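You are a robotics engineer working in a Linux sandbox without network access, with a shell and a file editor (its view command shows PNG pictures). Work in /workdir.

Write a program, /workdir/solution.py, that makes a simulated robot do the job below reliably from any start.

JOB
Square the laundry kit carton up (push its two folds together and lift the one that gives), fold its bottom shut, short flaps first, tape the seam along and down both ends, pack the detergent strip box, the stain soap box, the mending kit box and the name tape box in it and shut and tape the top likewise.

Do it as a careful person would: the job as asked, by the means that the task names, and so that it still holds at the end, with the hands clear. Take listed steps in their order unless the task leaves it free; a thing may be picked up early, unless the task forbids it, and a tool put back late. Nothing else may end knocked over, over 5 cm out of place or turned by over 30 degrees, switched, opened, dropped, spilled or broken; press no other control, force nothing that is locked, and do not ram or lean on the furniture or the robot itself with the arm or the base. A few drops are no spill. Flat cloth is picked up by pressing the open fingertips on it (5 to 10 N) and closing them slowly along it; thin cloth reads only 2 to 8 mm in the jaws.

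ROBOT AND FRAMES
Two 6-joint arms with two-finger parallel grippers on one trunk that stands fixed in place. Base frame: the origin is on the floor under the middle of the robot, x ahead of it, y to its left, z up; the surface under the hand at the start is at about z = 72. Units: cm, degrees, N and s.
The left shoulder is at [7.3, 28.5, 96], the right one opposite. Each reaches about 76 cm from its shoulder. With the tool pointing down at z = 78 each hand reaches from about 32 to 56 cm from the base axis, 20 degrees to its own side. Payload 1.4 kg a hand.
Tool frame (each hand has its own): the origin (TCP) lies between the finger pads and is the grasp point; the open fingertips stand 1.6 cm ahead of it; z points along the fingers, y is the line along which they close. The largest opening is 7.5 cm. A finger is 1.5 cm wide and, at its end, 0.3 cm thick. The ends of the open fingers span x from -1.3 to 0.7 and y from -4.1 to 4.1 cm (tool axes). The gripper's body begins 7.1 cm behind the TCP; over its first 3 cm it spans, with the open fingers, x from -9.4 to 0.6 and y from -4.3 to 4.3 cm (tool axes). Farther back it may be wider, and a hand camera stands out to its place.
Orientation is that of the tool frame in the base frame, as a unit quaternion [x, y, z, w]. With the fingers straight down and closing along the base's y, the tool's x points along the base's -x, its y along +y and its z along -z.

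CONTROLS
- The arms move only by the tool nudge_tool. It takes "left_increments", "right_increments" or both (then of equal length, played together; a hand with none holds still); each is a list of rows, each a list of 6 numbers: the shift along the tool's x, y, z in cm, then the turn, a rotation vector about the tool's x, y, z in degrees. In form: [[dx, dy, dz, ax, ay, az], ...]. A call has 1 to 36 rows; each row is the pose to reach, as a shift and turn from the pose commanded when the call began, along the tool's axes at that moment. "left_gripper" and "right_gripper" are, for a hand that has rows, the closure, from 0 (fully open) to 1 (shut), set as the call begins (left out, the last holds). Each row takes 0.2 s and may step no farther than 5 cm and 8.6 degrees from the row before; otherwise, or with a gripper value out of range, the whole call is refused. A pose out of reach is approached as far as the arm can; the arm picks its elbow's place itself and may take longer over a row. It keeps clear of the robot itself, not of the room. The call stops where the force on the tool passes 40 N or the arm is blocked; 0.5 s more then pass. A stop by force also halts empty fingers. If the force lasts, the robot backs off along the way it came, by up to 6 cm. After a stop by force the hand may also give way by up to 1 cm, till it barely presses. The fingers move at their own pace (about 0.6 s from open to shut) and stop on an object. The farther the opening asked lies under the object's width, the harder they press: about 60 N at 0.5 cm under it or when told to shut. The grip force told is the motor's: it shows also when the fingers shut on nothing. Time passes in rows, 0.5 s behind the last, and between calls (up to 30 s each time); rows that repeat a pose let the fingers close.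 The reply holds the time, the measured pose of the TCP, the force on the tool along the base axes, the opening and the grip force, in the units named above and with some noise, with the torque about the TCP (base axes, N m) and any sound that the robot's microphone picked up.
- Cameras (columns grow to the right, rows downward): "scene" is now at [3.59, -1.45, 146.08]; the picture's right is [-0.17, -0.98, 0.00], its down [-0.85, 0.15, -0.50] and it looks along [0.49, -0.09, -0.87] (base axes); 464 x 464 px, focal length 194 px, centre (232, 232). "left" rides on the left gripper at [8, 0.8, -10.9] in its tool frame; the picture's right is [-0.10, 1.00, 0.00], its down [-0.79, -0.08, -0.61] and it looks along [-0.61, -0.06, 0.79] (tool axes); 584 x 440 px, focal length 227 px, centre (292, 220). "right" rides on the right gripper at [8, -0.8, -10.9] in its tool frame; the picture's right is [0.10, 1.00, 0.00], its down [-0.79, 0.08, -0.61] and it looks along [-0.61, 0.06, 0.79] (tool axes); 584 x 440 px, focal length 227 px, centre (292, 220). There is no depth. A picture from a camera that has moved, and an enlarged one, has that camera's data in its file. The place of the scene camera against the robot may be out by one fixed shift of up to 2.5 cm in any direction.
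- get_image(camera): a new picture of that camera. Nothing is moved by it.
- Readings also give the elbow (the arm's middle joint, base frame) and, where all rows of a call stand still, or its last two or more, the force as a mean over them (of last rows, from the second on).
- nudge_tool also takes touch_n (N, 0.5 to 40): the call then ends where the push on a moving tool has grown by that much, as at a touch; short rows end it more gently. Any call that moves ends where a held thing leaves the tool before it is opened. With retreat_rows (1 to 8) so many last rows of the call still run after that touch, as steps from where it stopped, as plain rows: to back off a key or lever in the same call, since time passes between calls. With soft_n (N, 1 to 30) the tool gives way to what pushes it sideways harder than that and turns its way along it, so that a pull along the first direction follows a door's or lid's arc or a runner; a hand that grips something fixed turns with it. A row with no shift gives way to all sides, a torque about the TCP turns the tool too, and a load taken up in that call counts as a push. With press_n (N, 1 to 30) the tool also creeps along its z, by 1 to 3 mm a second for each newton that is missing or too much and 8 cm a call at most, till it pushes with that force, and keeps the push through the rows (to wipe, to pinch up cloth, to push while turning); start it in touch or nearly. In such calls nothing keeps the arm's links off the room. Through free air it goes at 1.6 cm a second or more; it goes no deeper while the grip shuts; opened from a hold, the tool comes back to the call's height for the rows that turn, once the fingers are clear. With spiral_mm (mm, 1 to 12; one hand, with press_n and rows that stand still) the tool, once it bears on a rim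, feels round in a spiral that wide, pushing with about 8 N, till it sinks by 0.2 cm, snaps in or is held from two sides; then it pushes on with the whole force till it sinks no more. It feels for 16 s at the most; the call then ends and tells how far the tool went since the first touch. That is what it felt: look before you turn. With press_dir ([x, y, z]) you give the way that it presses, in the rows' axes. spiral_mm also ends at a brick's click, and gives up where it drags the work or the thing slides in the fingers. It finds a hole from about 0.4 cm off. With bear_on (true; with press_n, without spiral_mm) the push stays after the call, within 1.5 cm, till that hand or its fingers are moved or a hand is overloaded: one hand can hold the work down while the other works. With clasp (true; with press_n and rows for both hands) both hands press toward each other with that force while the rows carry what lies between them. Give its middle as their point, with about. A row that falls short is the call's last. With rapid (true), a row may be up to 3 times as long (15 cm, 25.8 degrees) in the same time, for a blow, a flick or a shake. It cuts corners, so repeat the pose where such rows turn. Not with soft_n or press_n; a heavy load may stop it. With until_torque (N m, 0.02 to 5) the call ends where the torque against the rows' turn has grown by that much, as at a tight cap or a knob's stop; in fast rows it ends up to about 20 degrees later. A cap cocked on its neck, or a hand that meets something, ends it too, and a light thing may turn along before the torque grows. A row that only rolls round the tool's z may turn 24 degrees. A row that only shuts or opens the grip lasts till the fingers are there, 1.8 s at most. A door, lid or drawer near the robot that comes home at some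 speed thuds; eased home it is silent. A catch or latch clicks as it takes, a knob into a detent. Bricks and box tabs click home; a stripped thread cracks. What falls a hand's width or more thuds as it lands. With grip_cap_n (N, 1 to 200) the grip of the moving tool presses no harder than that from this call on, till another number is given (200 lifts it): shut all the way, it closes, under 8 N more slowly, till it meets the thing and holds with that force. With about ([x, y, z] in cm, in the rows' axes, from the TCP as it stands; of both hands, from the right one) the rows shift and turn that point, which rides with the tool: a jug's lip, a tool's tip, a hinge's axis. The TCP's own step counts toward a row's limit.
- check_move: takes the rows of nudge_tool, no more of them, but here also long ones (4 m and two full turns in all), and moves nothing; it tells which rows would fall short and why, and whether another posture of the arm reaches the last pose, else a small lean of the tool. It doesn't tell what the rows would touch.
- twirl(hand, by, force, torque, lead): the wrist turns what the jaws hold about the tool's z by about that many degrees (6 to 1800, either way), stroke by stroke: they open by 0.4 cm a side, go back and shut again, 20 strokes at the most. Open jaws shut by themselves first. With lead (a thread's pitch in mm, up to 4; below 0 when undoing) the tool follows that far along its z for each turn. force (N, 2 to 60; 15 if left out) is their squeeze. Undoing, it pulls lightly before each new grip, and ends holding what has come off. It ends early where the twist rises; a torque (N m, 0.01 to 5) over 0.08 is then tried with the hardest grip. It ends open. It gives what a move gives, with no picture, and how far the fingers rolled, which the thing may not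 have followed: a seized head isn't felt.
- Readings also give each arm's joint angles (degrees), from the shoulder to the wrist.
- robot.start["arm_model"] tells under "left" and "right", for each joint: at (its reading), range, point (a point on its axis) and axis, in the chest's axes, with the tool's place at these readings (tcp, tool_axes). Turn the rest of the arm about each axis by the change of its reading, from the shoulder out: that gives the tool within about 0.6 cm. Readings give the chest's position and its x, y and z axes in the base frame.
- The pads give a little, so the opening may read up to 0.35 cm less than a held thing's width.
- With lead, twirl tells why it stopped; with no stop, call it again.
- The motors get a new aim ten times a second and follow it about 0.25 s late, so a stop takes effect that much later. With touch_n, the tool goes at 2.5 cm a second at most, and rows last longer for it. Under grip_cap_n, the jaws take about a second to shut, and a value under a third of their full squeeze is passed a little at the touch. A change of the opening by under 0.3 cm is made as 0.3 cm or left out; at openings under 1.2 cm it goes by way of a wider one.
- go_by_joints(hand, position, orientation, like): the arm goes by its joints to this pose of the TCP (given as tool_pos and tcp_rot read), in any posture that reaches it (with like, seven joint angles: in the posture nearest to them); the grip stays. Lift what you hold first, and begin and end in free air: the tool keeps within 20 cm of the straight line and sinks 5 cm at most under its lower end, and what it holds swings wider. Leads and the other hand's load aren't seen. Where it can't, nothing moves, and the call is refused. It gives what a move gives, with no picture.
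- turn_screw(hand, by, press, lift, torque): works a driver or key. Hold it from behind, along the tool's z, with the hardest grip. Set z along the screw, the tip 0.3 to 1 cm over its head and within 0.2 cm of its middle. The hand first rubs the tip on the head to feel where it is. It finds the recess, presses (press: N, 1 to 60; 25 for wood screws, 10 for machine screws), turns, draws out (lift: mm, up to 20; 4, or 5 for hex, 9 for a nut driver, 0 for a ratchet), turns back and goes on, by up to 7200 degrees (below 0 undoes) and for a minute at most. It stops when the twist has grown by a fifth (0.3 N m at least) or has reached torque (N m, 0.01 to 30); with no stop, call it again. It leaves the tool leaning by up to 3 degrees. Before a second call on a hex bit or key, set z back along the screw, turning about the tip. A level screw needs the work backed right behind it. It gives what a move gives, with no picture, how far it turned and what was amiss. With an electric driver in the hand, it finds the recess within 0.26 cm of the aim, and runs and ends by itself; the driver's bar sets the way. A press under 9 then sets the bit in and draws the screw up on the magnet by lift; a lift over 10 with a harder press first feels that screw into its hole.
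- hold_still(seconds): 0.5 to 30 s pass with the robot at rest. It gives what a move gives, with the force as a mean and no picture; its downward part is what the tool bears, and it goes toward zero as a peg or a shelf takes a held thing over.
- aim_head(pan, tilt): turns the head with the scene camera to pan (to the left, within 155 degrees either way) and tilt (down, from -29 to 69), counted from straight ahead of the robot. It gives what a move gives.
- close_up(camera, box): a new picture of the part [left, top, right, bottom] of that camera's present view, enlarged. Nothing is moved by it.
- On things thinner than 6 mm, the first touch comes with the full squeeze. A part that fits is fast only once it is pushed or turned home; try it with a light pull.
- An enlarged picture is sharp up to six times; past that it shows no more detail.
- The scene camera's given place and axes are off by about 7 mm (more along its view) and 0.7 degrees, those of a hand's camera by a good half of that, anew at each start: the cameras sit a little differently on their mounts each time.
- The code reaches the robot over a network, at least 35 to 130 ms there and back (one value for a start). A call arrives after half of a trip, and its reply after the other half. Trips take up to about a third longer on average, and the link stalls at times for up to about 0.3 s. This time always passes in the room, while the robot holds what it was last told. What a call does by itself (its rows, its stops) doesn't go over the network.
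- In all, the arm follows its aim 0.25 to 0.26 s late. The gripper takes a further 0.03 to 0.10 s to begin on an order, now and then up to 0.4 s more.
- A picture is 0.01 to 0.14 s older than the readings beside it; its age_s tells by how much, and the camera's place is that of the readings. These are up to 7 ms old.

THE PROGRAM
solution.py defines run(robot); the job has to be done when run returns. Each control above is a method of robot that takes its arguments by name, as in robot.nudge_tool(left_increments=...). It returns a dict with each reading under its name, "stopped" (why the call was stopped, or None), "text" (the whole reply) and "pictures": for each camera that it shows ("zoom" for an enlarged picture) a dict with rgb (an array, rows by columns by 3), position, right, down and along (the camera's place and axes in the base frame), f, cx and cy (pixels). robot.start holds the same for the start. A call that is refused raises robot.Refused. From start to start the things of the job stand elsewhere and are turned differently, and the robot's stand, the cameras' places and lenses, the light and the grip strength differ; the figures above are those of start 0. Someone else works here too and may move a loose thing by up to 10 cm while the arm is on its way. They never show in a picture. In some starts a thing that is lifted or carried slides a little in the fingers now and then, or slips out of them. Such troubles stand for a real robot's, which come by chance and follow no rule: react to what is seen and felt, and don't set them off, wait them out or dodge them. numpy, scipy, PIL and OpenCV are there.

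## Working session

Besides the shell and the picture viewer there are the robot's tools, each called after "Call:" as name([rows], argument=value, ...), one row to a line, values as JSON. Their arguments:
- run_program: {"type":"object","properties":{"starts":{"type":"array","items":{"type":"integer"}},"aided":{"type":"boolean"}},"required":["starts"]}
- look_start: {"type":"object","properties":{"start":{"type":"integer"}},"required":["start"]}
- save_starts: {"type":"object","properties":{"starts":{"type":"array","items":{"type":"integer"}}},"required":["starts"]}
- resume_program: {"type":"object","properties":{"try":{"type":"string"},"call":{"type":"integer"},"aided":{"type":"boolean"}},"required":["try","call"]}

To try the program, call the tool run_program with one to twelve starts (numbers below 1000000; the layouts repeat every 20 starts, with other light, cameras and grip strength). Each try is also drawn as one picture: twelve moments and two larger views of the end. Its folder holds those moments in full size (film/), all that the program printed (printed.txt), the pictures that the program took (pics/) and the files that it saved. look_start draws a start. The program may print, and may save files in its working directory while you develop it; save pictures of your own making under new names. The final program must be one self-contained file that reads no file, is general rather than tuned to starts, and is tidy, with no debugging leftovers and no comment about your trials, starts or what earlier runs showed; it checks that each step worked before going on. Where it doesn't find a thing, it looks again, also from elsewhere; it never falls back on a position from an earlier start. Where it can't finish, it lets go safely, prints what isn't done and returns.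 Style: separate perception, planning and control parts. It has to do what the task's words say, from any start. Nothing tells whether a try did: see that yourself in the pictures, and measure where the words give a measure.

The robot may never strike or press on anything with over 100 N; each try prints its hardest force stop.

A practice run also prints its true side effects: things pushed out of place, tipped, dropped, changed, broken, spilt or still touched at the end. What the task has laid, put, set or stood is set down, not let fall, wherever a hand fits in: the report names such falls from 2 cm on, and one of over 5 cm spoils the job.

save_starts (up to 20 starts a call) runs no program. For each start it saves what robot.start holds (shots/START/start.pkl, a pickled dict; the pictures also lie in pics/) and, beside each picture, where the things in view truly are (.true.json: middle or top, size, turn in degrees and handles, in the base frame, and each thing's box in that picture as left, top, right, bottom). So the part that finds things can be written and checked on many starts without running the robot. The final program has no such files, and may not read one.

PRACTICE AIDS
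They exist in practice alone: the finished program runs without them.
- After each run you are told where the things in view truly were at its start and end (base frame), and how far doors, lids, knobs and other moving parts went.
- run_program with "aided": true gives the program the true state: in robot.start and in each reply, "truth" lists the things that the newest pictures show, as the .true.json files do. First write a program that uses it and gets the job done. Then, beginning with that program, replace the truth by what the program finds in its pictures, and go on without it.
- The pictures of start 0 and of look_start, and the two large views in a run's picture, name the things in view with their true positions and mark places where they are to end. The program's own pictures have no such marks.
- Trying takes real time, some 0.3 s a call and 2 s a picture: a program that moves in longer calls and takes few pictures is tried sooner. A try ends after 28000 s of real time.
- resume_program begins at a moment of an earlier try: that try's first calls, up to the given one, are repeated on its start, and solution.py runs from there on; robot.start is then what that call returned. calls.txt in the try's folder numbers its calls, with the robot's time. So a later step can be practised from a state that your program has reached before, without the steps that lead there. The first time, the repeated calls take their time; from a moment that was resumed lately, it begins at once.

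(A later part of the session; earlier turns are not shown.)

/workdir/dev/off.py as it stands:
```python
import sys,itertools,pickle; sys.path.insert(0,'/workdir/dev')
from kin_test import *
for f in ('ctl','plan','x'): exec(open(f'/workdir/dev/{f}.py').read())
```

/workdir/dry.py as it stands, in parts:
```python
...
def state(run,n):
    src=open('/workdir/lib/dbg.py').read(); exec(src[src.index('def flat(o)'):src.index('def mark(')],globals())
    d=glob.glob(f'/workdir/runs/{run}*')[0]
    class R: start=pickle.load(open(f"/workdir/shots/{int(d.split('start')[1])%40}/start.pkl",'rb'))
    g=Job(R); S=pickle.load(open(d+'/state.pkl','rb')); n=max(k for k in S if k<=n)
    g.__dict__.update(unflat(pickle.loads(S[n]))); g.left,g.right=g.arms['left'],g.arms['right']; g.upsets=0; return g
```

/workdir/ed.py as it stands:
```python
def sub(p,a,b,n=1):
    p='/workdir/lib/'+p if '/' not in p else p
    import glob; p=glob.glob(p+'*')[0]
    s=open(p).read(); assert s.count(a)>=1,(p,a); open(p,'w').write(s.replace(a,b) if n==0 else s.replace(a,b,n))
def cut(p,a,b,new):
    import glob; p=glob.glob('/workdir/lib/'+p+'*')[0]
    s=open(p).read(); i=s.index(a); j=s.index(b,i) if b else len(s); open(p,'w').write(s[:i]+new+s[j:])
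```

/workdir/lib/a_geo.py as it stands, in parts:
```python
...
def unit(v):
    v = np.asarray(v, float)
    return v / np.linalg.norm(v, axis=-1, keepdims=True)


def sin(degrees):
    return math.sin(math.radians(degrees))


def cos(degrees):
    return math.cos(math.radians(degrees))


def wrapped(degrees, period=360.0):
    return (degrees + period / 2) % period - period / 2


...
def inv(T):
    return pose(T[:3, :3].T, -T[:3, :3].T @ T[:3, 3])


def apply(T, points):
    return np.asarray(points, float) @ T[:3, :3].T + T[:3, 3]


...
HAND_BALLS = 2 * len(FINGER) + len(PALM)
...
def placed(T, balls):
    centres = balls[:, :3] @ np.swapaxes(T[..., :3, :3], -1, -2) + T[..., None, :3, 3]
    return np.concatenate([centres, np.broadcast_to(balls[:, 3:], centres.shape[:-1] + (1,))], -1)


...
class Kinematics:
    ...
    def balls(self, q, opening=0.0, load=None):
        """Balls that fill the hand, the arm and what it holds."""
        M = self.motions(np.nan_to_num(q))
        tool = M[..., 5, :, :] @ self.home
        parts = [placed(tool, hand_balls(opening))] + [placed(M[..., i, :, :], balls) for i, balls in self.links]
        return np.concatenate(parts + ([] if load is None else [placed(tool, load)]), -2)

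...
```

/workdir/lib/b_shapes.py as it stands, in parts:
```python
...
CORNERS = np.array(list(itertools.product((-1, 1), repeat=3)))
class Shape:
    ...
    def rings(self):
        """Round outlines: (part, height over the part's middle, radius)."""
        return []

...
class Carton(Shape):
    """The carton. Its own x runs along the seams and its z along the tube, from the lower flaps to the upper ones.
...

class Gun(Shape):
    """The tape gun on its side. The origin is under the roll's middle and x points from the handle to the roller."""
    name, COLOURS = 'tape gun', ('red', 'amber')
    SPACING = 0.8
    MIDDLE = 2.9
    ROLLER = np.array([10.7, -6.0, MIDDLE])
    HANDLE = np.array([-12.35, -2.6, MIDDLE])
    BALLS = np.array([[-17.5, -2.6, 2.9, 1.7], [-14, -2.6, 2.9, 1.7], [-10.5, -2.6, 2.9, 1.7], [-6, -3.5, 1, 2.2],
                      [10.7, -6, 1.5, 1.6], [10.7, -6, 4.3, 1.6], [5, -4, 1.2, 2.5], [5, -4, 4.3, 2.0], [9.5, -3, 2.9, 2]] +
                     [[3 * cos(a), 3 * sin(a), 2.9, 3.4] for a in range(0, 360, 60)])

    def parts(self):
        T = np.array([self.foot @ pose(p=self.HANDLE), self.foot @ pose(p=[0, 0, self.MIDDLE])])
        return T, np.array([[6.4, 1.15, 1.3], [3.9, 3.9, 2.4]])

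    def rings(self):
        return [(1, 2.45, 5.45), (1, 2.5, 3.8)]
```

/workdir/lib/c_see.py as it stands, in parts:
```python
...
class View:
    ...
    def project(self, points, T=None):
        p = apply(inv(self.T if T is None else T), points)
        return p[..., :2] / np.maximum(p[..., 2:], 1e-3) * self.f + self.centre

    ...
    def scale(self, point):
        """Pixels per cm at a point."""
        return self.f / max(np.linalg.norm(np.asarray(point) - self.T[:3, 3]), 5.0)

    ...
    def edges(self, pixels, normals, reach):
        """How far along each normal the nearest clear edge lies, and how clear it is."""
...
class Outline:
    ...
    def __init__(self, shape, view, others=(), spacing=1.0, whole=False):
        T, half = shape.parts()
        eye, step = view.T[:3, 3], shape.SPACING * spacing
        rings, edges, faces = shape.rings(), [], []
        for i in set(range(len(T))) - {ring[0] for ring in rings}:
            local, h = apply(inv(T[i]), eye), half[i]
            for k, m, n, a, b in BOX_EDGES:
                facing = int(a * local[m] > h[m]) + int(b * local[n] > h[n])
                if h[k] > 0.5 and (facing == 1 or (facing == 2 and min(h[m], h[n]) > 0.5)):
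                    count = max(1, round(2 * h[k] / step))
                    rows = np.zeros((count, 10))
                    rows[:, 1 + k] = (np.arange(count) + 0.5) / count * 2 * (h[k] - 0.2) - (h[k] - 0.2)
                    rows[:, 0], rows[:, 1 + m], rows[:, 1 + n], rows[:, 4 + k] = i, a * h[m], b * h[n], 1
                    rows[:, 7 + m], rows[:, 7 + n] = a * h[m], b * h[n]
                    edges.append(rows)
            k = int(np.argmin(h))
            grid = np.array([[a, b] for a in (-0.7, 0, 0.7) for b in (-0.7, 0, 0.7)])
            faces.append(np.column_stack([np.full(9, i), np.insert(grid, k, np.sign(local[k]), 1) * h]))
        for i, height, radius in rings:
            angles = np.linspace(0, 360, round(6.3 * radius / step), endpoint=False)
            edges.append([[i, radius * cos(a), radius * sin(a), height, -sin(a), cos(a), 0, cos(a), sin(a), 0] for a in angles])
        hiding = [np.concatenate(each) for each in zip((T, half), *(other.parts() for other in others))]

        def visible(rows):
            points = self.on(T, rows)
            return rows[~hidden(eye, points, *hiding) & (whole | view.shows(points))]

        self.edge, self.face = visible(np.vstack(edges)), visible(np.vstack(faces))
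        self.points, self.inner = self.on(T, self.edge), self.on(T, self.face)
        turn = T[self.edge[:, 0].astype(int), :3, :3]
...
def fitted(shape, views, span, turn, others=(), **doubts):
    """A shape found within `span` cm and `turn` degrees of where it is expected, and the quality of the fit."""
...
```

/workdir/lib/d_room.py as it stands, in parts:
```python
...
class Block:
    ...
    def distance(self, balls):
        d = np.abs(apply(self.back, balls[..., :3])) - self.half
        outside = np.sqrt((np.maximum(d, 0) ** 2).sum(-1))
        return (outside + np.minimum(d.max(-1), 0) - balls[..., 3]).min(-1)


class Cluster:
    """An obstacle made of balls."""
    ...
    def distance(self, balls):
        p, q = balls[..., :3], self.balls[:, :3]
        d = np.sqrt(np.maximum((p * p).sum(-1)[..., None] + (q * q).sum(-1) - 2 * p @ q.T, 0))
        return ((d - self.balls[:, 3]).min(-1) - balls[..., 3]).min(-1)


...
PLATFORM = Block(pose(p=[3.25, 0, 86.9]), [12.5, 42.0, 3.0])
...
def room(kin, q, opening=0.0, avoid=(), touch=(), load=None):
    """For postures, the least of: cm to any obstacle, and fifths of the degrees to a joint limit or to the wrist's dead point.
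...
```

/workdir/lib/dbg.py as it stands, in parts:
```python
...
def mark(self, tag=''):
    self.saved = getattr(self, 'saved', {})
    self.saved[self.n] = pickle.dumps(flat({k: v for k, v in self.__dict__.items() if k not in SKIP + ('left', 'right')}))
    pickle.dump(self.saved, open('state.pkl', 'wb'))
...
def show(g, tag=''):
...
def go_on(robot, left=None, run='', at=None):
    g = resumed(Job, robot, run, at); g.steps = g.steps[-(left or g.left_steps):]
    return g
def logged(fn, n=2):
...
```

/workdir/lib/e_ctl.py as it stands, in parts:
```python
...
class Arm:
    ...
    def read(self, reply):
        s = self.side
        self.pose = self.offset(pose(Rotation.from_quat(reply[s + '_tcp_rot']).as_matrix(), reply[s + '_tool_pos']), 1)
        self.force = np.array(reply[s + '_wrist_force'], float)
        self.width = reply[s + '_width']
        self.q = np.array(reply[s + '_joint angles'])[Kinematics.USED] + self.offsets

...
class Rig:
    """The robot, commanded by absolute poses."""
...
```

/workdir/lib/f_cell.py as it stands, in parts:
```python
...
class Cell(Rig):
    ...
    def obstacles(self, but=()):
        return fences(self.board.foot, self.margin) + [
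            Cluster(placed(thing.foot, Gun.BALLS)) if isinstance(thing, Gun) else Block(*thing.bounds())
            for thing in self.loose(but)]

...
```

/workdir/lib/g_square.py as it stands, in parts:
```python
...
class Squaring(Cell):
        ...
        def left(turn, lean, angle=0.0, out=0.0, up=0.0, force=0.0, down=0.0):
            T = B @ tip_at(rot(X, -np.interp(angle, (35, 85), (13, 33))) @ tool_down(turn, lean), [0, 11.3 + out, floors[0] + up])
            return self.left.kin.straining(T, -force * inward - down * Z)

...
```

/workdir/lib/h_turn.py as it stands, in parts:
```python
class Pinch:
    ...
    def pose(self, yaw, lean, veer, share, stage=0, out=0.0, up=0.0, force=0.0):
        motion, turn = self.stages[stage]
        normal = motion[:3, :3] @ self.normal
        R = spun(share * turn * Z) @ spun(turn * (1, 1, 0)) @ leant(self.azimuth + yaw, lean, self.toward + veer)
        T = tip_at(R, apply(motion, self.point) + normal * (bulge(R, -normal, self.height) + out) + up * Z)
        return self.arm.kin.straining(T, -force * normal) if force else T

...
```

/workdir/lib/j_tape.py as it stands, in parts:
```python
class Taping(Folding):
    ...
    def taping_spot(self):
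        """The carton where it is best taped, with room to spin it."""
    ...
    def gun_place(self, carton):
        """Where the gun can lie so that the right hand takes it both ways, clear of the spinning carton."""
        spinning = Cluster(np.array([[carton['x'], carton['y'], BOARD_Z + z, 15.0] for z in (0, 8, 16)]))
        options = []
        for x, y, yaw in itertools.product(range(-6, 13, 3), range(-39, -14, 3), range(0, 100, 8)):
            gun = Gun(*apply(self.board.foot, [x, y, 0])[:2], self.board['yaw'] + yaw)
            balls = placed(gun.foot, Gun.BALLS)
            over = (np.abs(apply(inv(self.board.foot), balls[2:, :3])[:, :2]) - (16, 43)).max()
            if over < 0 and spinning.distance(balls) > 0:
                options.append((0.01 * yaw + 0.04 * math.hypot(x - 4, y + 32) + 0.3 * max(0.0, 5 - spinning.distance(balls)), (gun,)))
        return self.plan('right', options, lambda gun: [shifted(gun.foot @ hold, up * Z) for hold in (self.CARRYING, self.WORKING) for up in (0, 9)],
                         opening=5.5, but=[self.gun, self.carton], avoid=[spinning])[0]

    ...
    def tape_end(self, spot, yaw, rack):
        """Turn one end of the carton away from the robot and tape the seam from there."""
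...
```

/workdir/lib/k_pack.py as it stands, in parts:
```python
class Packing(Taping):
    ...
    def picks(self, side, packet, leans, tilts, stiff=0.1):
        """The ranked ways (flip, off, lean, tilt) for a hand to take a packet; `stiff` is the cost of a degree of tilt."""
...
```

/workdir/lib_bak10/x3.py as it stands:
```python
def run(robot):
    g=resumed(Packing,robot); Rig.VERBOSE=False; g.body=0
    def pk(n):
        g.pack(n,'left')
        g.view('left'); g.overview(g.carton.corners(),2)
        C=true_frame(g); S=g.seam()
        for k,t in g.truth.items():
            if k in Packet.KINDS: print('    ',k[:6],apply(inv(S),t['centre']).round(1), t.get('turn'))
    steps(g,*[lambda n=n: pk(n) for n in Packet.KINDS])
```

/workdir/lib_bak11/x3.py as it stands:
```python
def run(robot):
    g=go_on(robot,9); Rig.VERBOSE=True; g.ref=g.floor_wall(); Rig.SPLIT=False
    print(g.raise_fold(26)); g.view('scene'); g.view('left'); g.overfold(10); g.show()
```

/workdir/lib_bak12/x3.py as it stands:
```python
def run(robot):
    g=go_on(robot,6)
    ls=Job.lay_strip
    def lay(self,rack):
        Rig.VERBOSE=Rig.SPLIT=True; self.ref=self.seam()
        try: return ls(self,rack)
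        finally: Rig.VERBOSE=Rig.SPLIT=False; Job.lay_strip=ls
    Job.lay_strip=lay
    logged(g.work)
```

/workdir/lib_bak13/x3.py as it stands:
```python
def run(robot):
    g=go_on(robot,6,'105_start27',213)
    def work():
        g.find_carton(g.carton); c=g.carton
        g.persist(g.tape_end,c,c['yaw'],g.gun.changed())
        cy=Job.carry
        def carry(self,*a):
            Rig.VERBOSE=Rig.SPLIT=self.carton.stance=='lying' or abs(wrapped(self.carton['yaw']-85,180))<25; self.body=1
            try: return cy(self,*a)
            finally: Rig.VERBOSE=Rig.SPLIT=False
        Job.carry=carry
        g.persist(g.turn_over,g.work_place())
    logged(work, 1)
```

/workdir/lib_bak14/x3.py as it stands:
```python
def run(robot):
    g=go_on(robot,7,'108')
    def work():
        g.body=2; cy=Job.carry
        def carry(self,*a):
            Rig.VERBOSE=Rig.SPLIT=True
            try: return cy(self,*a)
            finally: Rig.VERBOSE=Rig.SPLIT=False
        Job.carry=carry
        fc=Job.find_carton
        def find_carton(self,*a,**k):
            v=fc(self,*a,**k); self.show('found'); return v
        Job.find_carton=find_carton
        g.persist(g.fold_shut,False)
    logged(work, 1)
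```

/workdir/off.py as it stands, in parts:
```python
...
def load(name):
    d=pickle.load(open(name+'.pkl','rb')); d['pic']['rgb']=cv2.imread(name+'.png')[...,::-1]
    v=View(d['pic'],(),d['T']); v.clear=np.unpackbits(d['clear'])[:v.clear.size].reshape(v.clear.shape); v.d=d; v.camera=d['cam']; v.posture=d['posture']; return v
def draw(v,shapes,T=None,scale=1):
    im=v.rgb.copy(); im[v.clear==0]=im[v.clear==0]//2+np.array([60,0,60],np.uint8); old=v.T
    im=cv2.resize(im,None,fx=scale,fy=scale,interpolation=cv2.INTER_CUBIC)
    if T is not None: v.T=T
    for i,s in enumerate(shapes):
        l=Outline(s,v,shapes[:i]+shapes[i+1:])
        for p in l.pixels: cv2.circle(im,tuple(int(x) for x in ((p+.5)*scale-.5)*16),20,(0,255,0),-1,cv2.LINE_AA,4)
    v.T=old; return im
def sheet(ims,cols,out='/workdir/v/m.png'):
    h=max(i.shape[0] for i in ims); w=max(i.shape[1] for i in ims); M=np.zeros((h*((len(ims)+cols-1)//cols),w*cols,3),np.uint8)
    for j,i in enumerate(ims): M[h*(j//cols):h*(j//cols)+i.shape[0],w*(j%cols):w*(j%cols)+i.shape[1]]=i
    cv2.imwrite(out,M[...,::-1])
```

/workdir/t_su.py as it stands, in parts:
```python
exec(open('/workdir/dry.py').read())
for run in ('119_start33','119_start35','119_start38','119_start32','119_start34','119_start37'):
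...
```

View /workdir/v/m.png

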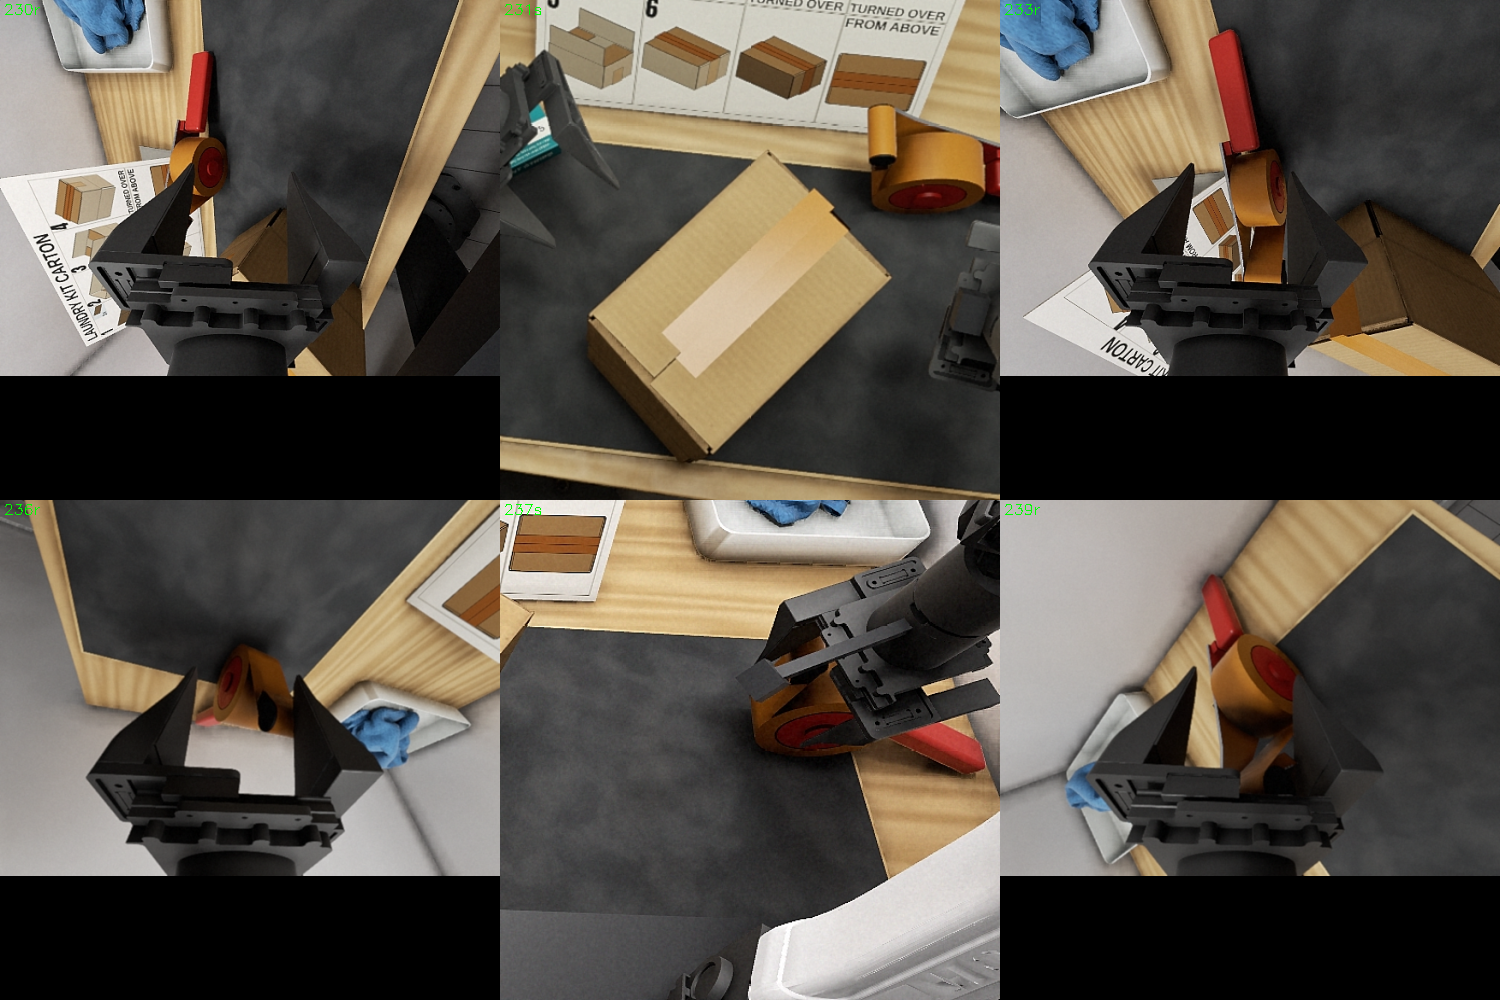

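```bash
cd /workdir && for f in $(grep -l "gun has slipped" runs/*/log.txt runs/*/printed.txt 2>/dev/null); do echo "== $f"; grep -h -B2 -A1 "gun has slipped" $f | cut -c1-130; done | tail -70; ls runs/120_start25 | grep -v "^v[0-9]"; ls runs/*/log.txt | wc -l
```

```text
== runs/105_start27/log.txt
the tape does not lie as it should; trying again
  confirm tape gun 0.54 0.62 [0.5 3.3] 2
the tape gun has slipped out of the fingers; trying again
  confirm tape gun 0.42 0.51 [0.5 3.3] 2
== runs/113_start31/log.txt
  edge 0.4 [10.98  0.8 ] ['rip']
  lid [3.5  0.64] ['rip', 'rip', 'rip, rip, rip']
the tape gun has slipped out of the fingers; trying again
  confirm tape gun 0.49 0.48 [0.5 0.2] 2
the tape gun has slipped out of the fingers; trying again
  confirm tape gun 0.68 0.85 [ 0.  12.5] 2
== runs/119_start37/log.txt
  pinch 9.0 9.4 15.9
  pinch 9.0 9.9 15.8
the tape gun has slipped out of the fingers; trying again
  edge -1.8 [12.25 -1.05] ['rip']
== runs/120_start25/log.txt
  edge 1.5 [9.83 1.79] ['rip']
  lid [2.61 1.48] ['rip', 'rip, rip, rip, rip']
the tape gun has slipped out of the fingers; trying again
  fit tape g 0.47 2 
== runs/120_start27/log.txt
  hold [-7.  6. 19.]
[-7.  6. 20.]
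the tape gun has slipped out of the fingers; trying again
  hold [-8.  7. 18.]
== runs/120_start33/log.txt
  edge 0.4 [10.17  0.69] ['rip']
  lid [3.14 0.43] ['rip', 'rip, rip, rip, rip']
the tape gun has slipped out of the fingers; trying again
  fit tape g 0.45 2 
calls.txt
film
film.png
log.txt
pics
printed.txt
solution.py
state.pkl
56
```

```bash
cd /workdir && cat lib/x3.py | head -30; python3 - <<'EOF'
import pickle
p=pickle.load(open('/workdir/runs/120_start33/v237s.pkl','rb'))
for k,t in p['truth'].items():
    if 'gun' in k or 'tape' in k: print(k,t)
p=pickle.load(open('/workdir/runs/120_start25/v231s.pkl','rb'))
for k,t in p['truth'].items():
    if 'gun' in k or 'roll' in k: print(k,t)
EOF
```

```text
def run(robot):
    g=go_on(robot,None,'113')
    def work():
        g.body=2; g.ref=g.seam()
        for name in ('fold_over',) if len(g.steps)<5 else ('fold_shorts','flare_longs','carry'):
            def wrap(f):
                def w(self,*a):
                    Rig.VERBOSE=Rig.SPLIT=True; g.ref=g.seam(); print(f.__name__)
                    try: return f(self,*a)
                    finally: Rig.VERBOSE=Rig.SPLIT=False
                return w
            setattr(Job,name,wrap(getattr(Job,name)))
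        fc=Job.find_flaps
        def find_flaps(self,*a,**k):
            v=fc(self,*a,**k); self.show('found'); return v
        Job.find_flaps=find_flaps
        if len(g.steps)>5:
            ps=Job.plan_splay
            def once(self,steps):
                Job.plan_splay=ps
                return self.plan_flaps(variants((80, 65, 95, 50)), steps, lambda arm, yaw, *step: self.over_long(arm, yaw, arm.way * 1.3, *step))
            Job.plan_splay=once
        if len(g.steps)<5:
            fo=Job.fold_longs
            def fl(self,*a):
                r=fo(self,*a); self.find_flaps(90,52); raise Failed('end')
            Job.fold_longs=fl
        try: g.persist(g.fold_shut,len(g.steps)<5)
        except Failed as e: print(e)
    logged(work, 1)
name tape box {'name': 'name tape box', 'centre': [23.3, 16.7, 74.1], 'size': [9.0, 3.4, 2.4], 'yaw': -94.0, 'tilt': 0, 'foot_top_z': [72.9, 75.3]}
red tape gun {'name': 'red tape gun', 'centre': [38.6, -57.7, 77.6], 'size': [30.7, 12.5, 5.8], 'yaw': 83.0, 'tilt': 90, 'foot_top_z': [65.7, 89.5], 'handles': [[37.5, -66.9, 75.4]]}
red tape gun {'name': 'red tape gun', 'centre': [56.3, -37.9, 77.8], 'size': [30.7, 12.5, 5.8], 'yaw': 96.0, 'tilt': 90, 'foot_top_z': [66.5, 89.2], 'handles': [[57.2, -47.2, 76.1]]}
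```

```bash
cd /workdir && cat > lib/x3.py <<'EOF'
def run(robot):
    g=go_on(robot,None,'120')
    def work():
        pl=Rig.play
        def play(self,rows,grip,options):
            try: return pl(self,rows,grip,options)
            finally:
                t=self.truth.get('red tape gun'); r=self.right
                if t and (r.held is not None):
                    print('   ',self.n,round(self.reply['t'],1),'z',round(r.pose[2,3]),'w',r.width,'ff',self.reply['right_finger_force'],'F',r.force.round(),'T',self.reply['right_torque'],'gun in hand',apply(inv(r.pose),t['centre']).round(1),apply(inv(r.pose),t['handles'][0]).round(1),t['tilt'],self.reply.get('heard',''),str(self.reply['stopped'] or '')[:120])
        Rig.play=play
        spot=g.taping_spot(); rack=g.gun_place(spot)
        yaw = g.carton['yaw'] + wrapped(spot['yaw'] - g.carton['yaw'], 180)
        try: g.tape_end(spot,yaw,rack)
        except Failed as e: print(e)
        g.show('end'); g.mark()
    logged(work, 1)
EOF
./mkj x3
```

```text
(no output)
```

Call:
resume_program(try="120_start33", call=154, aided=true)

```text
start 33: the program ran to its end; ended at 495 s after 71 calls; force stops 0; side effects: none; picture: runs/121_start33/film.png
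truly, at the start (base frame, cm): laundry kit carton middle [34.1, -8.1, 73.1], turned -91.0 degrees; detergent strip box middle [50.5, 15.6, 74.3], turned 104.0 degrees; laundry kit carton inside top [29.7, -8.0, 80.7], turned -91.0 degrees; stain soap box middle [33.7, 25.9, 74.4], turned -167.0 degrees; mending kit box middle [30.7, 14.5, 74.0], turned -88.0 degrees; name tape box middle [23.3, 16.7, 74.1], turned -94.0 degrees; black work board middle [34.9, -16.6, 72.4], turned -91.0 degrees; laundry kit carton back wall middle [33.8, -23.1, 74.0], turned to 178.0 degrees (shut 90.0, open 0.0); laundry kit carton left wall middle [34.2, -4.6, 73.7], turned to 2.0 degrees (shut 90.0, open 0.0); laundry kit carton front top flap middle [43.0, -8.3, 73.1], turned to 0.0 degrees (shut 90.0, open 0.0); laundry kit carton back top flap middle [42.7, -23.3, 74.0], turned to 0.0 degrees (shut 90.0, open 0.0); laundry kit carton left top flap middle [42.7, -4.8, 73.7], turned to 0.0 degrees (shut 90.0, open 0.0); laundry kit carton front bottom flap middle [25.3, -7.9, 73.1], turned to 0.0 degrees (shut 90.0, open 0.0); laundry kit carton back bottom flap middle [24.9, -22.9, 74.0], turned to 0.0 degrees (shut 90.0, open 0.0); laundry kit carton left bottom flap middle [25.7, -4.4, 73.7], turned to 0.0 degrees (shut 90.0, open 0.0); carton leaflet middle [64.6, -16.3, 85.3], turned -90.0 degrees
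truly, at the end (base frame, cm): laundry kit carton middle [40.8, -3.6, 85.5], turned 142.0 degrees; detergent strip box middle [50.5, 15.6, 74.3], turned 104.0 degrees; laundry kit carton inside top [36.1, -9.7, 90.0], turned 142.0 degrees; stain soap box middle [33.7, 25.9, 74.4], turned -167.0 degrees; mending kit box middle [30.7, 14.5, 74.0], turned -88.0 degrees; name tape box middle [23.3, 16.7, 74.1], turned -94.0 degrees; red tape gun middle [37.1, -59.7, 77.6], turned 82.0 degrees; laundry kit carton right bottom flap middle [30.3, -5.2, 89.5], turned to 100.9 degrees (shut 90.0, open 0.0); laundry kit carton right wall middle [27.3, -2.9, 85.5], turned to 90.7 degrees (shut 90.0, open 0.0); laundry kit carton front bottom flap middle [38.4, -6.6, 90.6], turned to 90.8 degrees (shut 90.0, open 0.0); laundry kit carton right top flap middle [27.3, -2.9, 77.1], turned to -0.0 degrees (shut 90.0, open 0.0); laundry kit carton back bottom flap middle [33.8, -12.9, 90.6], turned to 90.9 degrees (shut 90.0, open 0.0); laundry kit carton back wall middle [31.5, -15.9, 85.5], turned to 89.3 degrees (shut 90.0, open 0.0); laundry kit carton back top flap middle [31.5, -15.9, 76.7], turned to 0.5 degrees (shut 90.0, open 0.0); black work board middle [34.9, -16.6, 72.4], turned -91.0 degrees; blue sun tee middle [77.6, -63.2, 75.5], its own corners (two of the hem, then the upper outer ends) [[68.5, -60.9, 72.5], [86.7, -59.0, 72.6], [82.6, -62.5, 72.5], [73.8, -64.4, 72.5]], the middle of its top edge [84.1, -66.2, 73.4], 19% lying open
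truly, parts that move: laundry kit carton back wall turns from 90 (shut) to 0 (open) degrees: 178 at the start, 45.3 to 178 on the way, 89.3 at the end; laundry kit carton left wall turns from 90 (shut) to 0 (open) degrees: 2 at the start, 2 to 134.7 on the way, 90.7 at the end; laundry kit carton front top flap turns from 90 (shut) to 0 (open) degrees: 0 at the start, -0.1 to 4.4 on the way, 0.7 at the end; laundry kit carton back top flap turns from 90 (shut) to 0 (open) degrees: 0 at the start, -0.4 to 1.3 on the way, 0.5 at the end; laundry kit carton left top flap turns from 90 (shut) to 0 (open) degrees: 0 at the start, 0 to 1.5 on the way, 1.2 at the end; laundry kit carton front bottom flap turns from 90 (shut) to 0 (open) degrees: 0 at the start, -30.4 to 90.9 on the way, 90.8 at the end; laundry kit carton back bottom flap turns from 90 (shut) to 0 (open) degrees: 0 at the start, -41.5 to 90.9 on the way, 90.9 at the end; laundry kit carton left bottom flap turns from 90 (shut) to 0 (open) degrees: 0 at the start, 0 to 164.8 on the way, 100.1 at the end
resumed 120_start33 154 0.0
#225 495s end 36,-10,86/-38 Bb=91 Fb=91 | 37,-10/-39 90,90,90,90,90 rip snap
```

```bash
cd /workdir && cut -c1-230 runs/121_start33/log.txt | tail -42
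```

```text
    165 374.9 z 80 w 2.17 ff 53.2 F [-0.  0. -5.] T [-0.07, 0.34, -0.01] gun in hand [-6.1  2.5  0.4] [ 3.1  0.6 -1.2] 0  
    166 376.3 z 81 w 2.17 ff 53.2 F [-1. -0. -4.] T [-0.17, 0.31, 0.01] gun in hand [-6.3  2.2  0.4] [ 2.9  0.4 -1.2] 1  
    167 377.5 z 78 w 2.17 ff 53.3 F [ 0. -1. -3.] T [-0.15, 0.31, -0.01] gun in hand [-6.2  2.2  0.5] [ 2.9  0.4 -1.2] 1  
    168 378.5 z 77 w 2.17 ff 53.0 F [-0.  1. -4.] T [-0.16, 0.32, 0.01] gun in hand [-6.2  2.3  0.5] [ 2.9  0.4 -1.2] 0  
    169 380.5 z 75 w 2.17 ff 52.9 F [ 0. -1.  2.] T [0.16, 0.11, 0.02] gun in hand [-6.3  2.3  0.4] [ 2.9  0.3 -1.2] 0  
  pinch 5.0 3.5 15.5
  pinch 7.5 5.8 15.4
  hold [-1. -0. 10.]
[-0.  0. 17.]
  confirm tape gun 0.72 0.73 [0.7 0.2] 3
    208 440.2 z 80 w 2.17 ff 53.2 F [-0.  0. -5.] T [-0.19, 0.28, 0.01] gun in hand [ 6.4 -2.3  2.4] [-2.1 -0.4 -1.5] 0  
    209 446.7 z 98 w 2.17 ff 52.7 F [ 1. -0. -4.] T [-0.31, -0.09, -0.02] gun in hand [ 6.5 -1.4  2.2] [-2.   0.3 -1.8] 59  
    210 452.5 z 117 w 2.17 ff 53.1 F [-1.  0. -6.] T [0.06, 0.07, 0.0] gun in hand [ 5.7 -0.8  2.3] [-2.7  0.8 -1.7] 90  
    211 454.9 z 107 w 2.17 ff 53.2 F [ 1.  0. -4.] T [0.06, 0.1, -0.03] gun in hand [ 5.8 -0.9  2.3] [-2.6  0.7 -1.8] 90  
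    212 458.1 z 107 w 2.17 ff 53.1 F [ 4. -4. -3.] T [-0.57, -0.68, 0.15] gun in hand [ 5.8 -1.3  2.1] [-2.7  0.6 -1.9] 91 rip 
    213 459.7 z 110 w 2.17 ff 52.9 F [ 4. -3. -6.] T [-0.42, -0.65, 0.09] gun in hand [ 5.7 -1.2  2.1] [-2.7  0.6 -2. ] 91 rip 
    214 461.3 z 111 w 2.17 ff 53.1 F [ 2. -1. -4.] T [-0.15, -0.31, 0.04] gun in hand [ 5.8 -1.1  2.1] [-2.7  0.7 -1.9] 91  
  edge -1.8 [12.22 -1.16] ['rip']
    215 462.5 z 111 w 2.17 ff 53.4 F [ 2. -1. -5.] T [-0.12, -0.23, 0.03] gun in hand [ 5.7 -1.1  2.1] [-2.7  0.7 -1.9] 91  
  edge -1.2 [12.22 -0.8 ] ['rip']
    216 463.8 z 112 w 2.17 ff 52.7 F [ 0. -0. -2.] T [-0.15, -0.1, 0.02] gun in hand [ 5.8 -1.1  2.1] [-2.7  0.7 -2. ] 92  
  edge -0.7 [11.85 -0.15] ['rip']
    217 465.0 z 112 w 2.17 ff 53.4 F [-1. -1. -4.] T [-0.07, -0.06, 0.0] gun in hand [ 5.7 -1.1  2. ] [-2.6  0.8 -2. ] 92  
  edge -0.1 [11.26  0.41] ['rip']
    218 466.2 z 113 w 2.17 ff 53.2 F [-1.  0. -4.] T [0.08, 0.04, 0.01] gun in hand [ 5.7 -1.   2.2] [-2.6  0.8 -1.9] 91  
  edge 0.4 [10.17  0.72] ['rip']
    219 471.8 z 112 w 2.17 ff 53.1 F [ 2. -0.  4.] T [-0.28, -0.24, 0.04] gun in hand [ 5.5 -1.1  1.9] [-2.9  0.7 -2.2] 90 rip, rip, rip, rip 
  lid [3.07 0.45] ['rip', 'rip, rip, rip, rip']
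    220 474.2 z 112 w 2.17 ff 53.2 F [0. 0. 4.] T [-0.27, -0.15, -0.02] gun in hand [ 5.5 -1.2  1.9] [-2.9  0.7 -2.2] 90  
    221 476.1 z 112 w 2.17 ff 53.2 F [0. 1. 5.] T [-0.26, -0.17, 0.04] gun in hand [ 5.5 -1.2  1.9] [-2.9  0.7 -2.2] 90  
    222 481.8 z 111 w 2.17 ff 52.6 F [ 0. -1.  6.] T [-0.6, -0.4, -0.01] gun in hand [ 5.6 -1.3  1.6] [-2.8  0.8 -2.5] 91 rip, rip, rip 
    223 485.1 z 123 w 2.17 ff 53.2 F [-0.  0. -2.] T [0.2, 0.22, -0.01] gun in hand [ 5.5 -0.7  1.6] [-2.9  1.2 -2.5] 90 snap 
    224 492.6 z 102 w 2.17 ff 52.4 F [-1. -1. -4.] T [-0.12, -0.14, 0.0] gun in hand [ 6.3 -1.3  1.8] [-2.1  0.5 -2.2] 67  
    225 494.7 z 96 w 0.0 ff 41.1 F [ 0. -1.  1.] T [0.0, 0.05, -0.03] gun in hand [ -0.6 -15.3  14.2] [ -8.1 -19.9  17.4] 90  stopped in row 8 (right hand): the held thing left the tool; the commanded pose is now the measured one
the tape gun has slipped out of the fingers
#225 495s end 36,-10,86/-38 Bb=91 Fb=91 | 37,-10/-39 90,90,90,90,90 rip snap
```

```bash
cd /workdir && cat > t2.py <<'EOF'
exec(open('/workdir/dry.py').read())
ims=[]
for run,names in (('120_start25',['v226s','v227l','v228r','v242r','v243s','v252r']),('120_start33',['v232s','v234r','v236r','v248r','v258r','v261r'])):
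  d=glob.glob(f'/workdir/runs/{run}*')[0]
  c={'120_start25':[56.3,-37.9,77.8],'120_start33':[38.6,-57.7,77.6]}[run]
  for n in names:
    v=load(d+'/'+n); p=v.project(np.array(c)); s=v.scale(c); h=int(19*s)
    M=np.array([[380/(2*h),0,190-p[0]*380/(2*h)],[0,380/(2*h),190-p[1]*380/(2*h)]])
    im=cv2.warpAffine(v.rgb,M,(380,380),flags=cv2.INTER_CUBIC); cv2.putText(im,n,(3,14),0,.5,(0,255,0),1); ims.append(im)
sheet(ims,4)
EOF
python3 t2.py; cat > t3.py <<'EOF'
exec(open('/workdir/dry.py').read())
g=state('120_start21',551); k=g.left.kin
for q in ([27,19,132,51,88,-39],[30,14,137,50,88,-47],[30,8,133,59,88,-48],[16,10,136,55,96,79],[16,6,144,52,99,116]):
    q=np.array(q,float); b=k.balls(q,5.58); d=np.array([PLATFORM.distance(x[None]) for x in b]); e=np.array([Cluster(np.array([[*k.base, z, 6.0] for z in (92, 96)])).distance(x[None]) for x in b[:HAND_BALLS+4]])
    print(q,round(room(k,q,5.58),1),d.argmin(),d.min().round(1),b[d.argmin()],e.argmin(),e.min().round(1),b[e.argmin()])
p=g.packets['name tape box']; print(p.values)
for r in g.picks('left',p,range(-12, 48, 6), (0, 8, -8, 16, -16, 22, -22), 0.05)[:6]: print(np.round(r[:2],1),r[2],r[3][0].round())
EOF
python3 t3.py
```

```text
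[ 27.  19. 132.  51.  88. -39.] 1.9 3 1.9 [18.59 22.86 83.19  1.  ] 22 8.2 [21.85 30.98 94.83  1.7 ]
[ 30.  14. 137.  50.  88. -47.] 0.2 3 0.2 [16.95 23.75 83.58  1.  ] 13 7.1 [18.16 22.65 88.98  1.4 ]
[ 30.   8. 133.  59.  88. -48.] 0.8 3 0.8 [17.51 23.53 87.13  1.  ] 7 6.8 [18.1  22.92 90.04  1.3 ]
[ 16.  10. 136.  55.  96.  79.] 1.6 2 1.6 [18.35 24.82 84.91  1.  ] 6 7.4 [19.01 24.49 87.85  1.3 ]
[ 16.   6. 144.  52.  99. 116.] 0.5 8 0.5 [17.52 27.39 88.    1.3 ] 10 4.3 [17.61 30.01 90.77  1.4 ]
{'x': np.float64(19.753021755186627), 'y': np.float64(24.98103099063075), 'yaw': np.float64(-79.00755106491363)}
[0.  1.1] (0, 0, -12, -22) [ 28.  31. 135.  39.  86. -54.]
[0.  0.8] (0, 0, -12, -16) [ 31.  27. 139.  34.  89. -50.]
[0.  1.4] (0, 1.3, -12, -22) [ 30.  32. 133.  40.  85. -52.]
[0.  1.1] (0, 1.3, -12, -16) [ 33.  28. 137.  35.  88. -48.]
[0.  1.1] (180, 0, 12, 22) [ 10.  23. 143.  39.  94. 109.]
[0.  1.1] (0, 0, -6, -22) [ 24.  27. 138.  36.  83. -57.]
```

View /workdir/v/m.png

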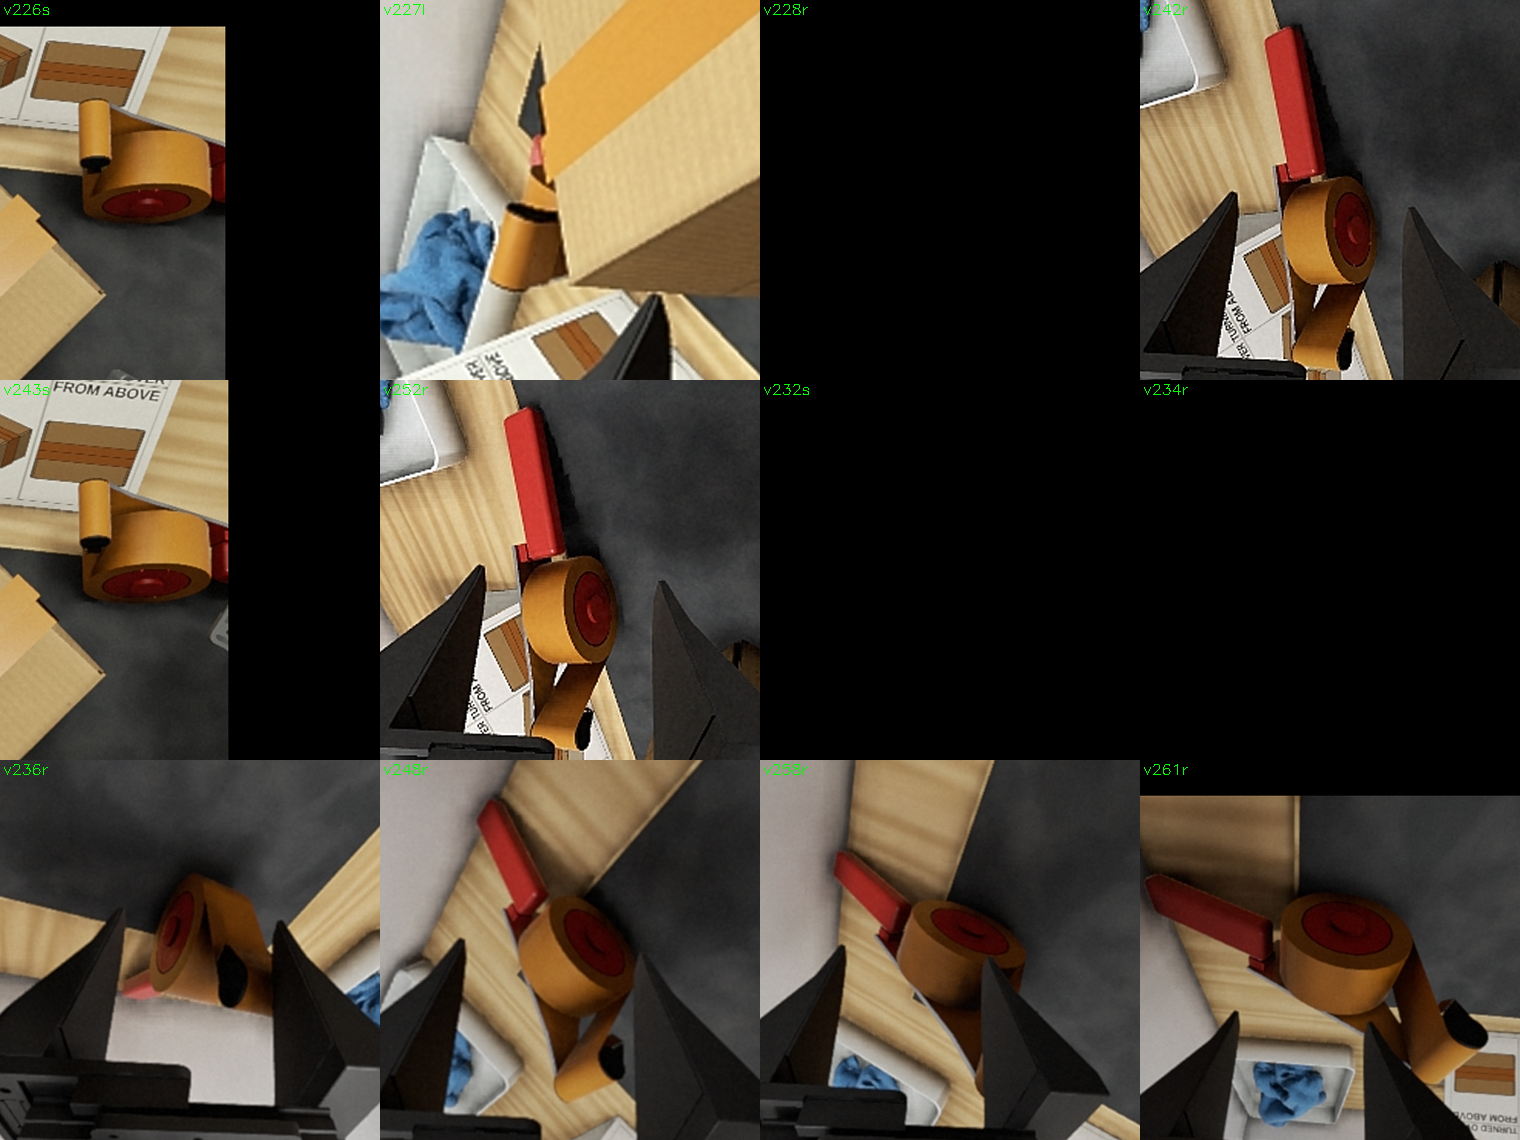

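```bash
cd /workdir && cp -r lib lib_bak15 && cat > t.py <<'EOF'
from ed import *
cut('b_','class Gun(Shape)',None,'''class Gun(Shape):
    """The tape gun, placed by its roll. Its own x points from the handle to the roller and its z away from its steel plate.

    `up` is the direction, along its own axes, that points up; it belongs on its plate, but may come to rest otherwise."""
    name, COLOURS = 'tape gun', ('red', 'amber')
    SPACING = 0.8
    FLAT, FLIPPED, ON_BACK, ON_BELLY = (0, 0, 1), (0, 0, -1), (0.375, -0.927, 0), (0.115, 0.993, 0)
    MIDDLE = 2.9
    ROLLER = np.array([10.7, -6.0, MIDDLE])
    HANDLE = np.array([-12.35, -2.6, MIDDLE])
    HULL = np.vstack([HANDLE + CORNERS * [6.4, 1.15, 1.3]] +
                     [[[x + r * cos(a), y + r * sin(a), z] for a in range(0, 360, 15) for z in (0, 5.5)]
                      for x, y, r in ((0, 0, 5.45), (*ROLLER[:2], 1.2))])
    BALLS = np.array([[-17.5, -2.6, 2.9, 1.7], [-14, -2.6, 2.9, 1.7], [-10.5, -2.6, 2.9, 1.7], [-6, -3.5, 1, 2.2],
                      [10.7, -6, 1.5, 1.6], [10.7, -6, 4.3, 1.6], [5, -4, 1.2, 2.5], [5, -4, 4.3, 2.0], [9.5, -3, 2.9, 2]] +
                     [[3 * cos(a), 3 * sin(a), 2.9, 3.4] for a in range(0, 360, 60)])

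    def __init__(self, x, y, yaw, up=FLAT):
        super().__init__(x, y, yaw)
        self.up = up

    @property
    def frame(self):
        up = unit(self.up)
        ahead = unit(X - up * up[0])
        R = np.array([ahead, np.cross(up, ahead), up])
        return self.foot @ pose(R, [*(-self.MIDDLE * R[:2, 2]), -(self.HULL @ up).min()])

    def parts(self):
        T = self.frame @ np.array([pose(p=self.HANDLE), pose(p=[0, 0, self.MIDDLE]), pose(p=self.ROLLER)])
        return T, np.array([[6.4, 1.15, 1.3], [3.9, 3.9, 2.4], [0.8, 0.8, 2.4]])

    def rings(self):
        return [(1, 2.45, 5.45), (1, -2.45, 5.45), (1, 2.5, 3.8)]

    def balls(self):
        return placed(self.frame, self.BALLS)
''')
sub('c_','''            angles = np.linspace(0, 360, round(6.3 * radius / step), endpoint=False)
            edges.append([[i, radius * cos(a), radius * sin(a), height, -sin(a), cos(a), 0, cos(a), sin(a), 0] for a in angles])
''','''            local, angles = apply(inv(T[i]), eye), np.linspace(0, 360, round(6.3 * radius / step), endpoint=False)
            rows = np.array([[i, radius * cos(a), radius * sin(a), height, -sin(a), cos(a), 0, cos(a), sin(a), 0] for a in angles])
            edges.append(rows[(local[2] / height > 1) | ((rows[:, 7:] @ local > radius) & (radius > half[i, 0]))])
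''')
sub('c_','''        for i in set(range(len(T))) - {ring[0] for ring in rings}:''','''        for i in sorted(set(range(len(T))) - {ring[0] for ring in rings}):''')
sub('b_','''"""Round outlines: (part, height over the part's middle, radius)."""''','''"""Round outlines: (part, height over the part's middle, radius); the part's box lies within the rims among them."""''')
sub('f_',"Cluster(placed(thing.foot, Gun.BALLS)) if","Cluster(thing.balls()) if")
sub('j_',"balls = placed(gun.foot, Gun.BALLS)","balls = gun.balls()")
EOF
python3 t.py; cat > t_gun.py <<'EOF'
exec(open('/workdir/dry.py').read())
import re
ST=dict(flat=Gun.FLAT,flip=Gun.FLIPPED,back=Gun.ON_BACK,belly=Gun.ON_BELLY)
def case(run,names,show=None):
    d=glob.glob(f'/workdir/runs/{run}*')[0]; views=[load(d+'/'+n) for n in names]
    t=views[0].d['truth'].get('red tape gun') or views[1].d['truth']['red tape gun']
    vals,st=views[0].d['carton']; vals=dict(vals); c=Carton(vals.pop('x'),vals.pop('y'),vals.pop('yaw'),st,**vals)
    out=[]; t0=time.time(); fits=[]
    for k,up in ST.items():
        f,r=fitted(Gun(t['centre'][0]+5,t['centre'][1]-4,0,up),views,22,180,[c]); fits.append((r,k,f))
        out.append(f"{k} {r:.2f} ({f['x']:.0f},{f['y']:.0f},{wrapped(f['yaw']):.0f})")
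    r,k,f=max(fits,key=lambda x:x[0])
    print(run[-2:],names[0],t['tilt'],t['yaw'],'|',*out,'| miss',(apply(f.frame,Gun.HANDLE)-t['handles'][0]).round(1),f'{time.time()-t0:.0f}s')
    if show is not None: show+=[draw(v,[f]) for v in views]
if __name__=='__main__':
  ims=[]
  case('120_start25',['v230r','v231s']);case('120_start25',['v242r','v243s'],ims);case('120_start25',['v252r','v253s'])
  case('120_start33',['v236r','v237s']);case('120_start33',['v248r','v249s']);case('120_start33',['v258r','v259s','v261r'],ims)
  for run in ('120_start21','120_start22','120_start26','120_start35'):
    d=glob.glob(f'/workdir/runs/{run}*')[0]; fs=sorted(os.path.basename(f)[:-4] for f in glob.glob(d+'/v???[rs].pkl')); k=0
    for a,b in zip(fs,fs[1:]):
        if a[-1]=='r' and b[-1]=='s' and int(b[1:4])==int(a[1:4])+1 and 150<int(a[1:4])<400 and k<2:
            k+=1; case(run,[a,b],ims if k==1 and run[-1] in '12' else None)
  sheet([cv2.resize(i,(500,int(500*i.shape[0]/i.shape[1]))) for i in ims],3)
EOF
timeout 550 python3 t_gun.py
```

```text
25 v230r 90 96.0 | flat 0.48 (59,-33,78) flip 0.32 (60,-33,-117) back 0.88 (57,-33,97) belly 0.52 (57,-34,98) | miss [1.1 1.4 0.3] 5s
25 v242r 90 96.0 | flat 0.42 (59,-31,81) flip 0.38 (59,-32,-112) back 0.89 (57,-34,97) belly 0.44 (61,-35,82) | miss [1.  1.4 0.3] 5s
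25 v252r 90 96.0 | flat 0.42 (59,-31,81) flip 0.38 (59,-32,-115) back 0.89 (57,-34,97) belly 0.44 (61,-34,81) | miss [1.  1.4 0.3] 5s
33 v236r 90 83.0 | flat 0.36 (43,-66,143) flip 0.45 (39,-65,62) back 0.72 (38,-55,81) belly 0.33 (48,-67,-52) | miss [-1.1 -0.6  1. ] 5s
33 v248r 90 85.0 | flat 0.46 (39,-57,64) flip 0.40 (41,-57,82) back 0.83 (38,-57,83) belly 0.58 (38,-56,85) | miss [-0.8 -0.2  1. ] 5s
33 v258r 90 85.0 | flat 0.42 (41,-56,62) flip 0.35 (42,-57,78) back 0.85 (38,-57,83) belly 0.49 (38,-57,85) | miss [-0.7 -0.2  1. ] 7s
22 v160r 0 0.0 | flat 0.91 (40,-43,-1) flip 0.59 (40,-43,164) back 0.48 (40,-46,0) belly 0.50 (40,-47,-4) | miss [ 1.1 -0.3  0. ] 5s
22 v177r 0 31.0 | flat 0.79 (39,-40,31) flip 0.47 (42,-45,30) back 0.47 (40,-41,37) belly 0.49 (40,-42,37) | miss [1.2 0.2 0. ] 5s
35 v159r 0 0.0 | flat 0.85 (39,-47,1) flip 0.58 (39,-47,24) back 0.46 (39,-48,6) belly 0.45 (39,-49,-1) | miss [-0.2  0.1  0. ] 5s
35 v176r 0 15.0 | flat 0.83 (35,-47,17) flip 0.54 (35,-48,54) back 0.40 (35,-48,25) belly 0.46 (34,-51,18) | miss [-0.2  0.5  0. ] 5s
```

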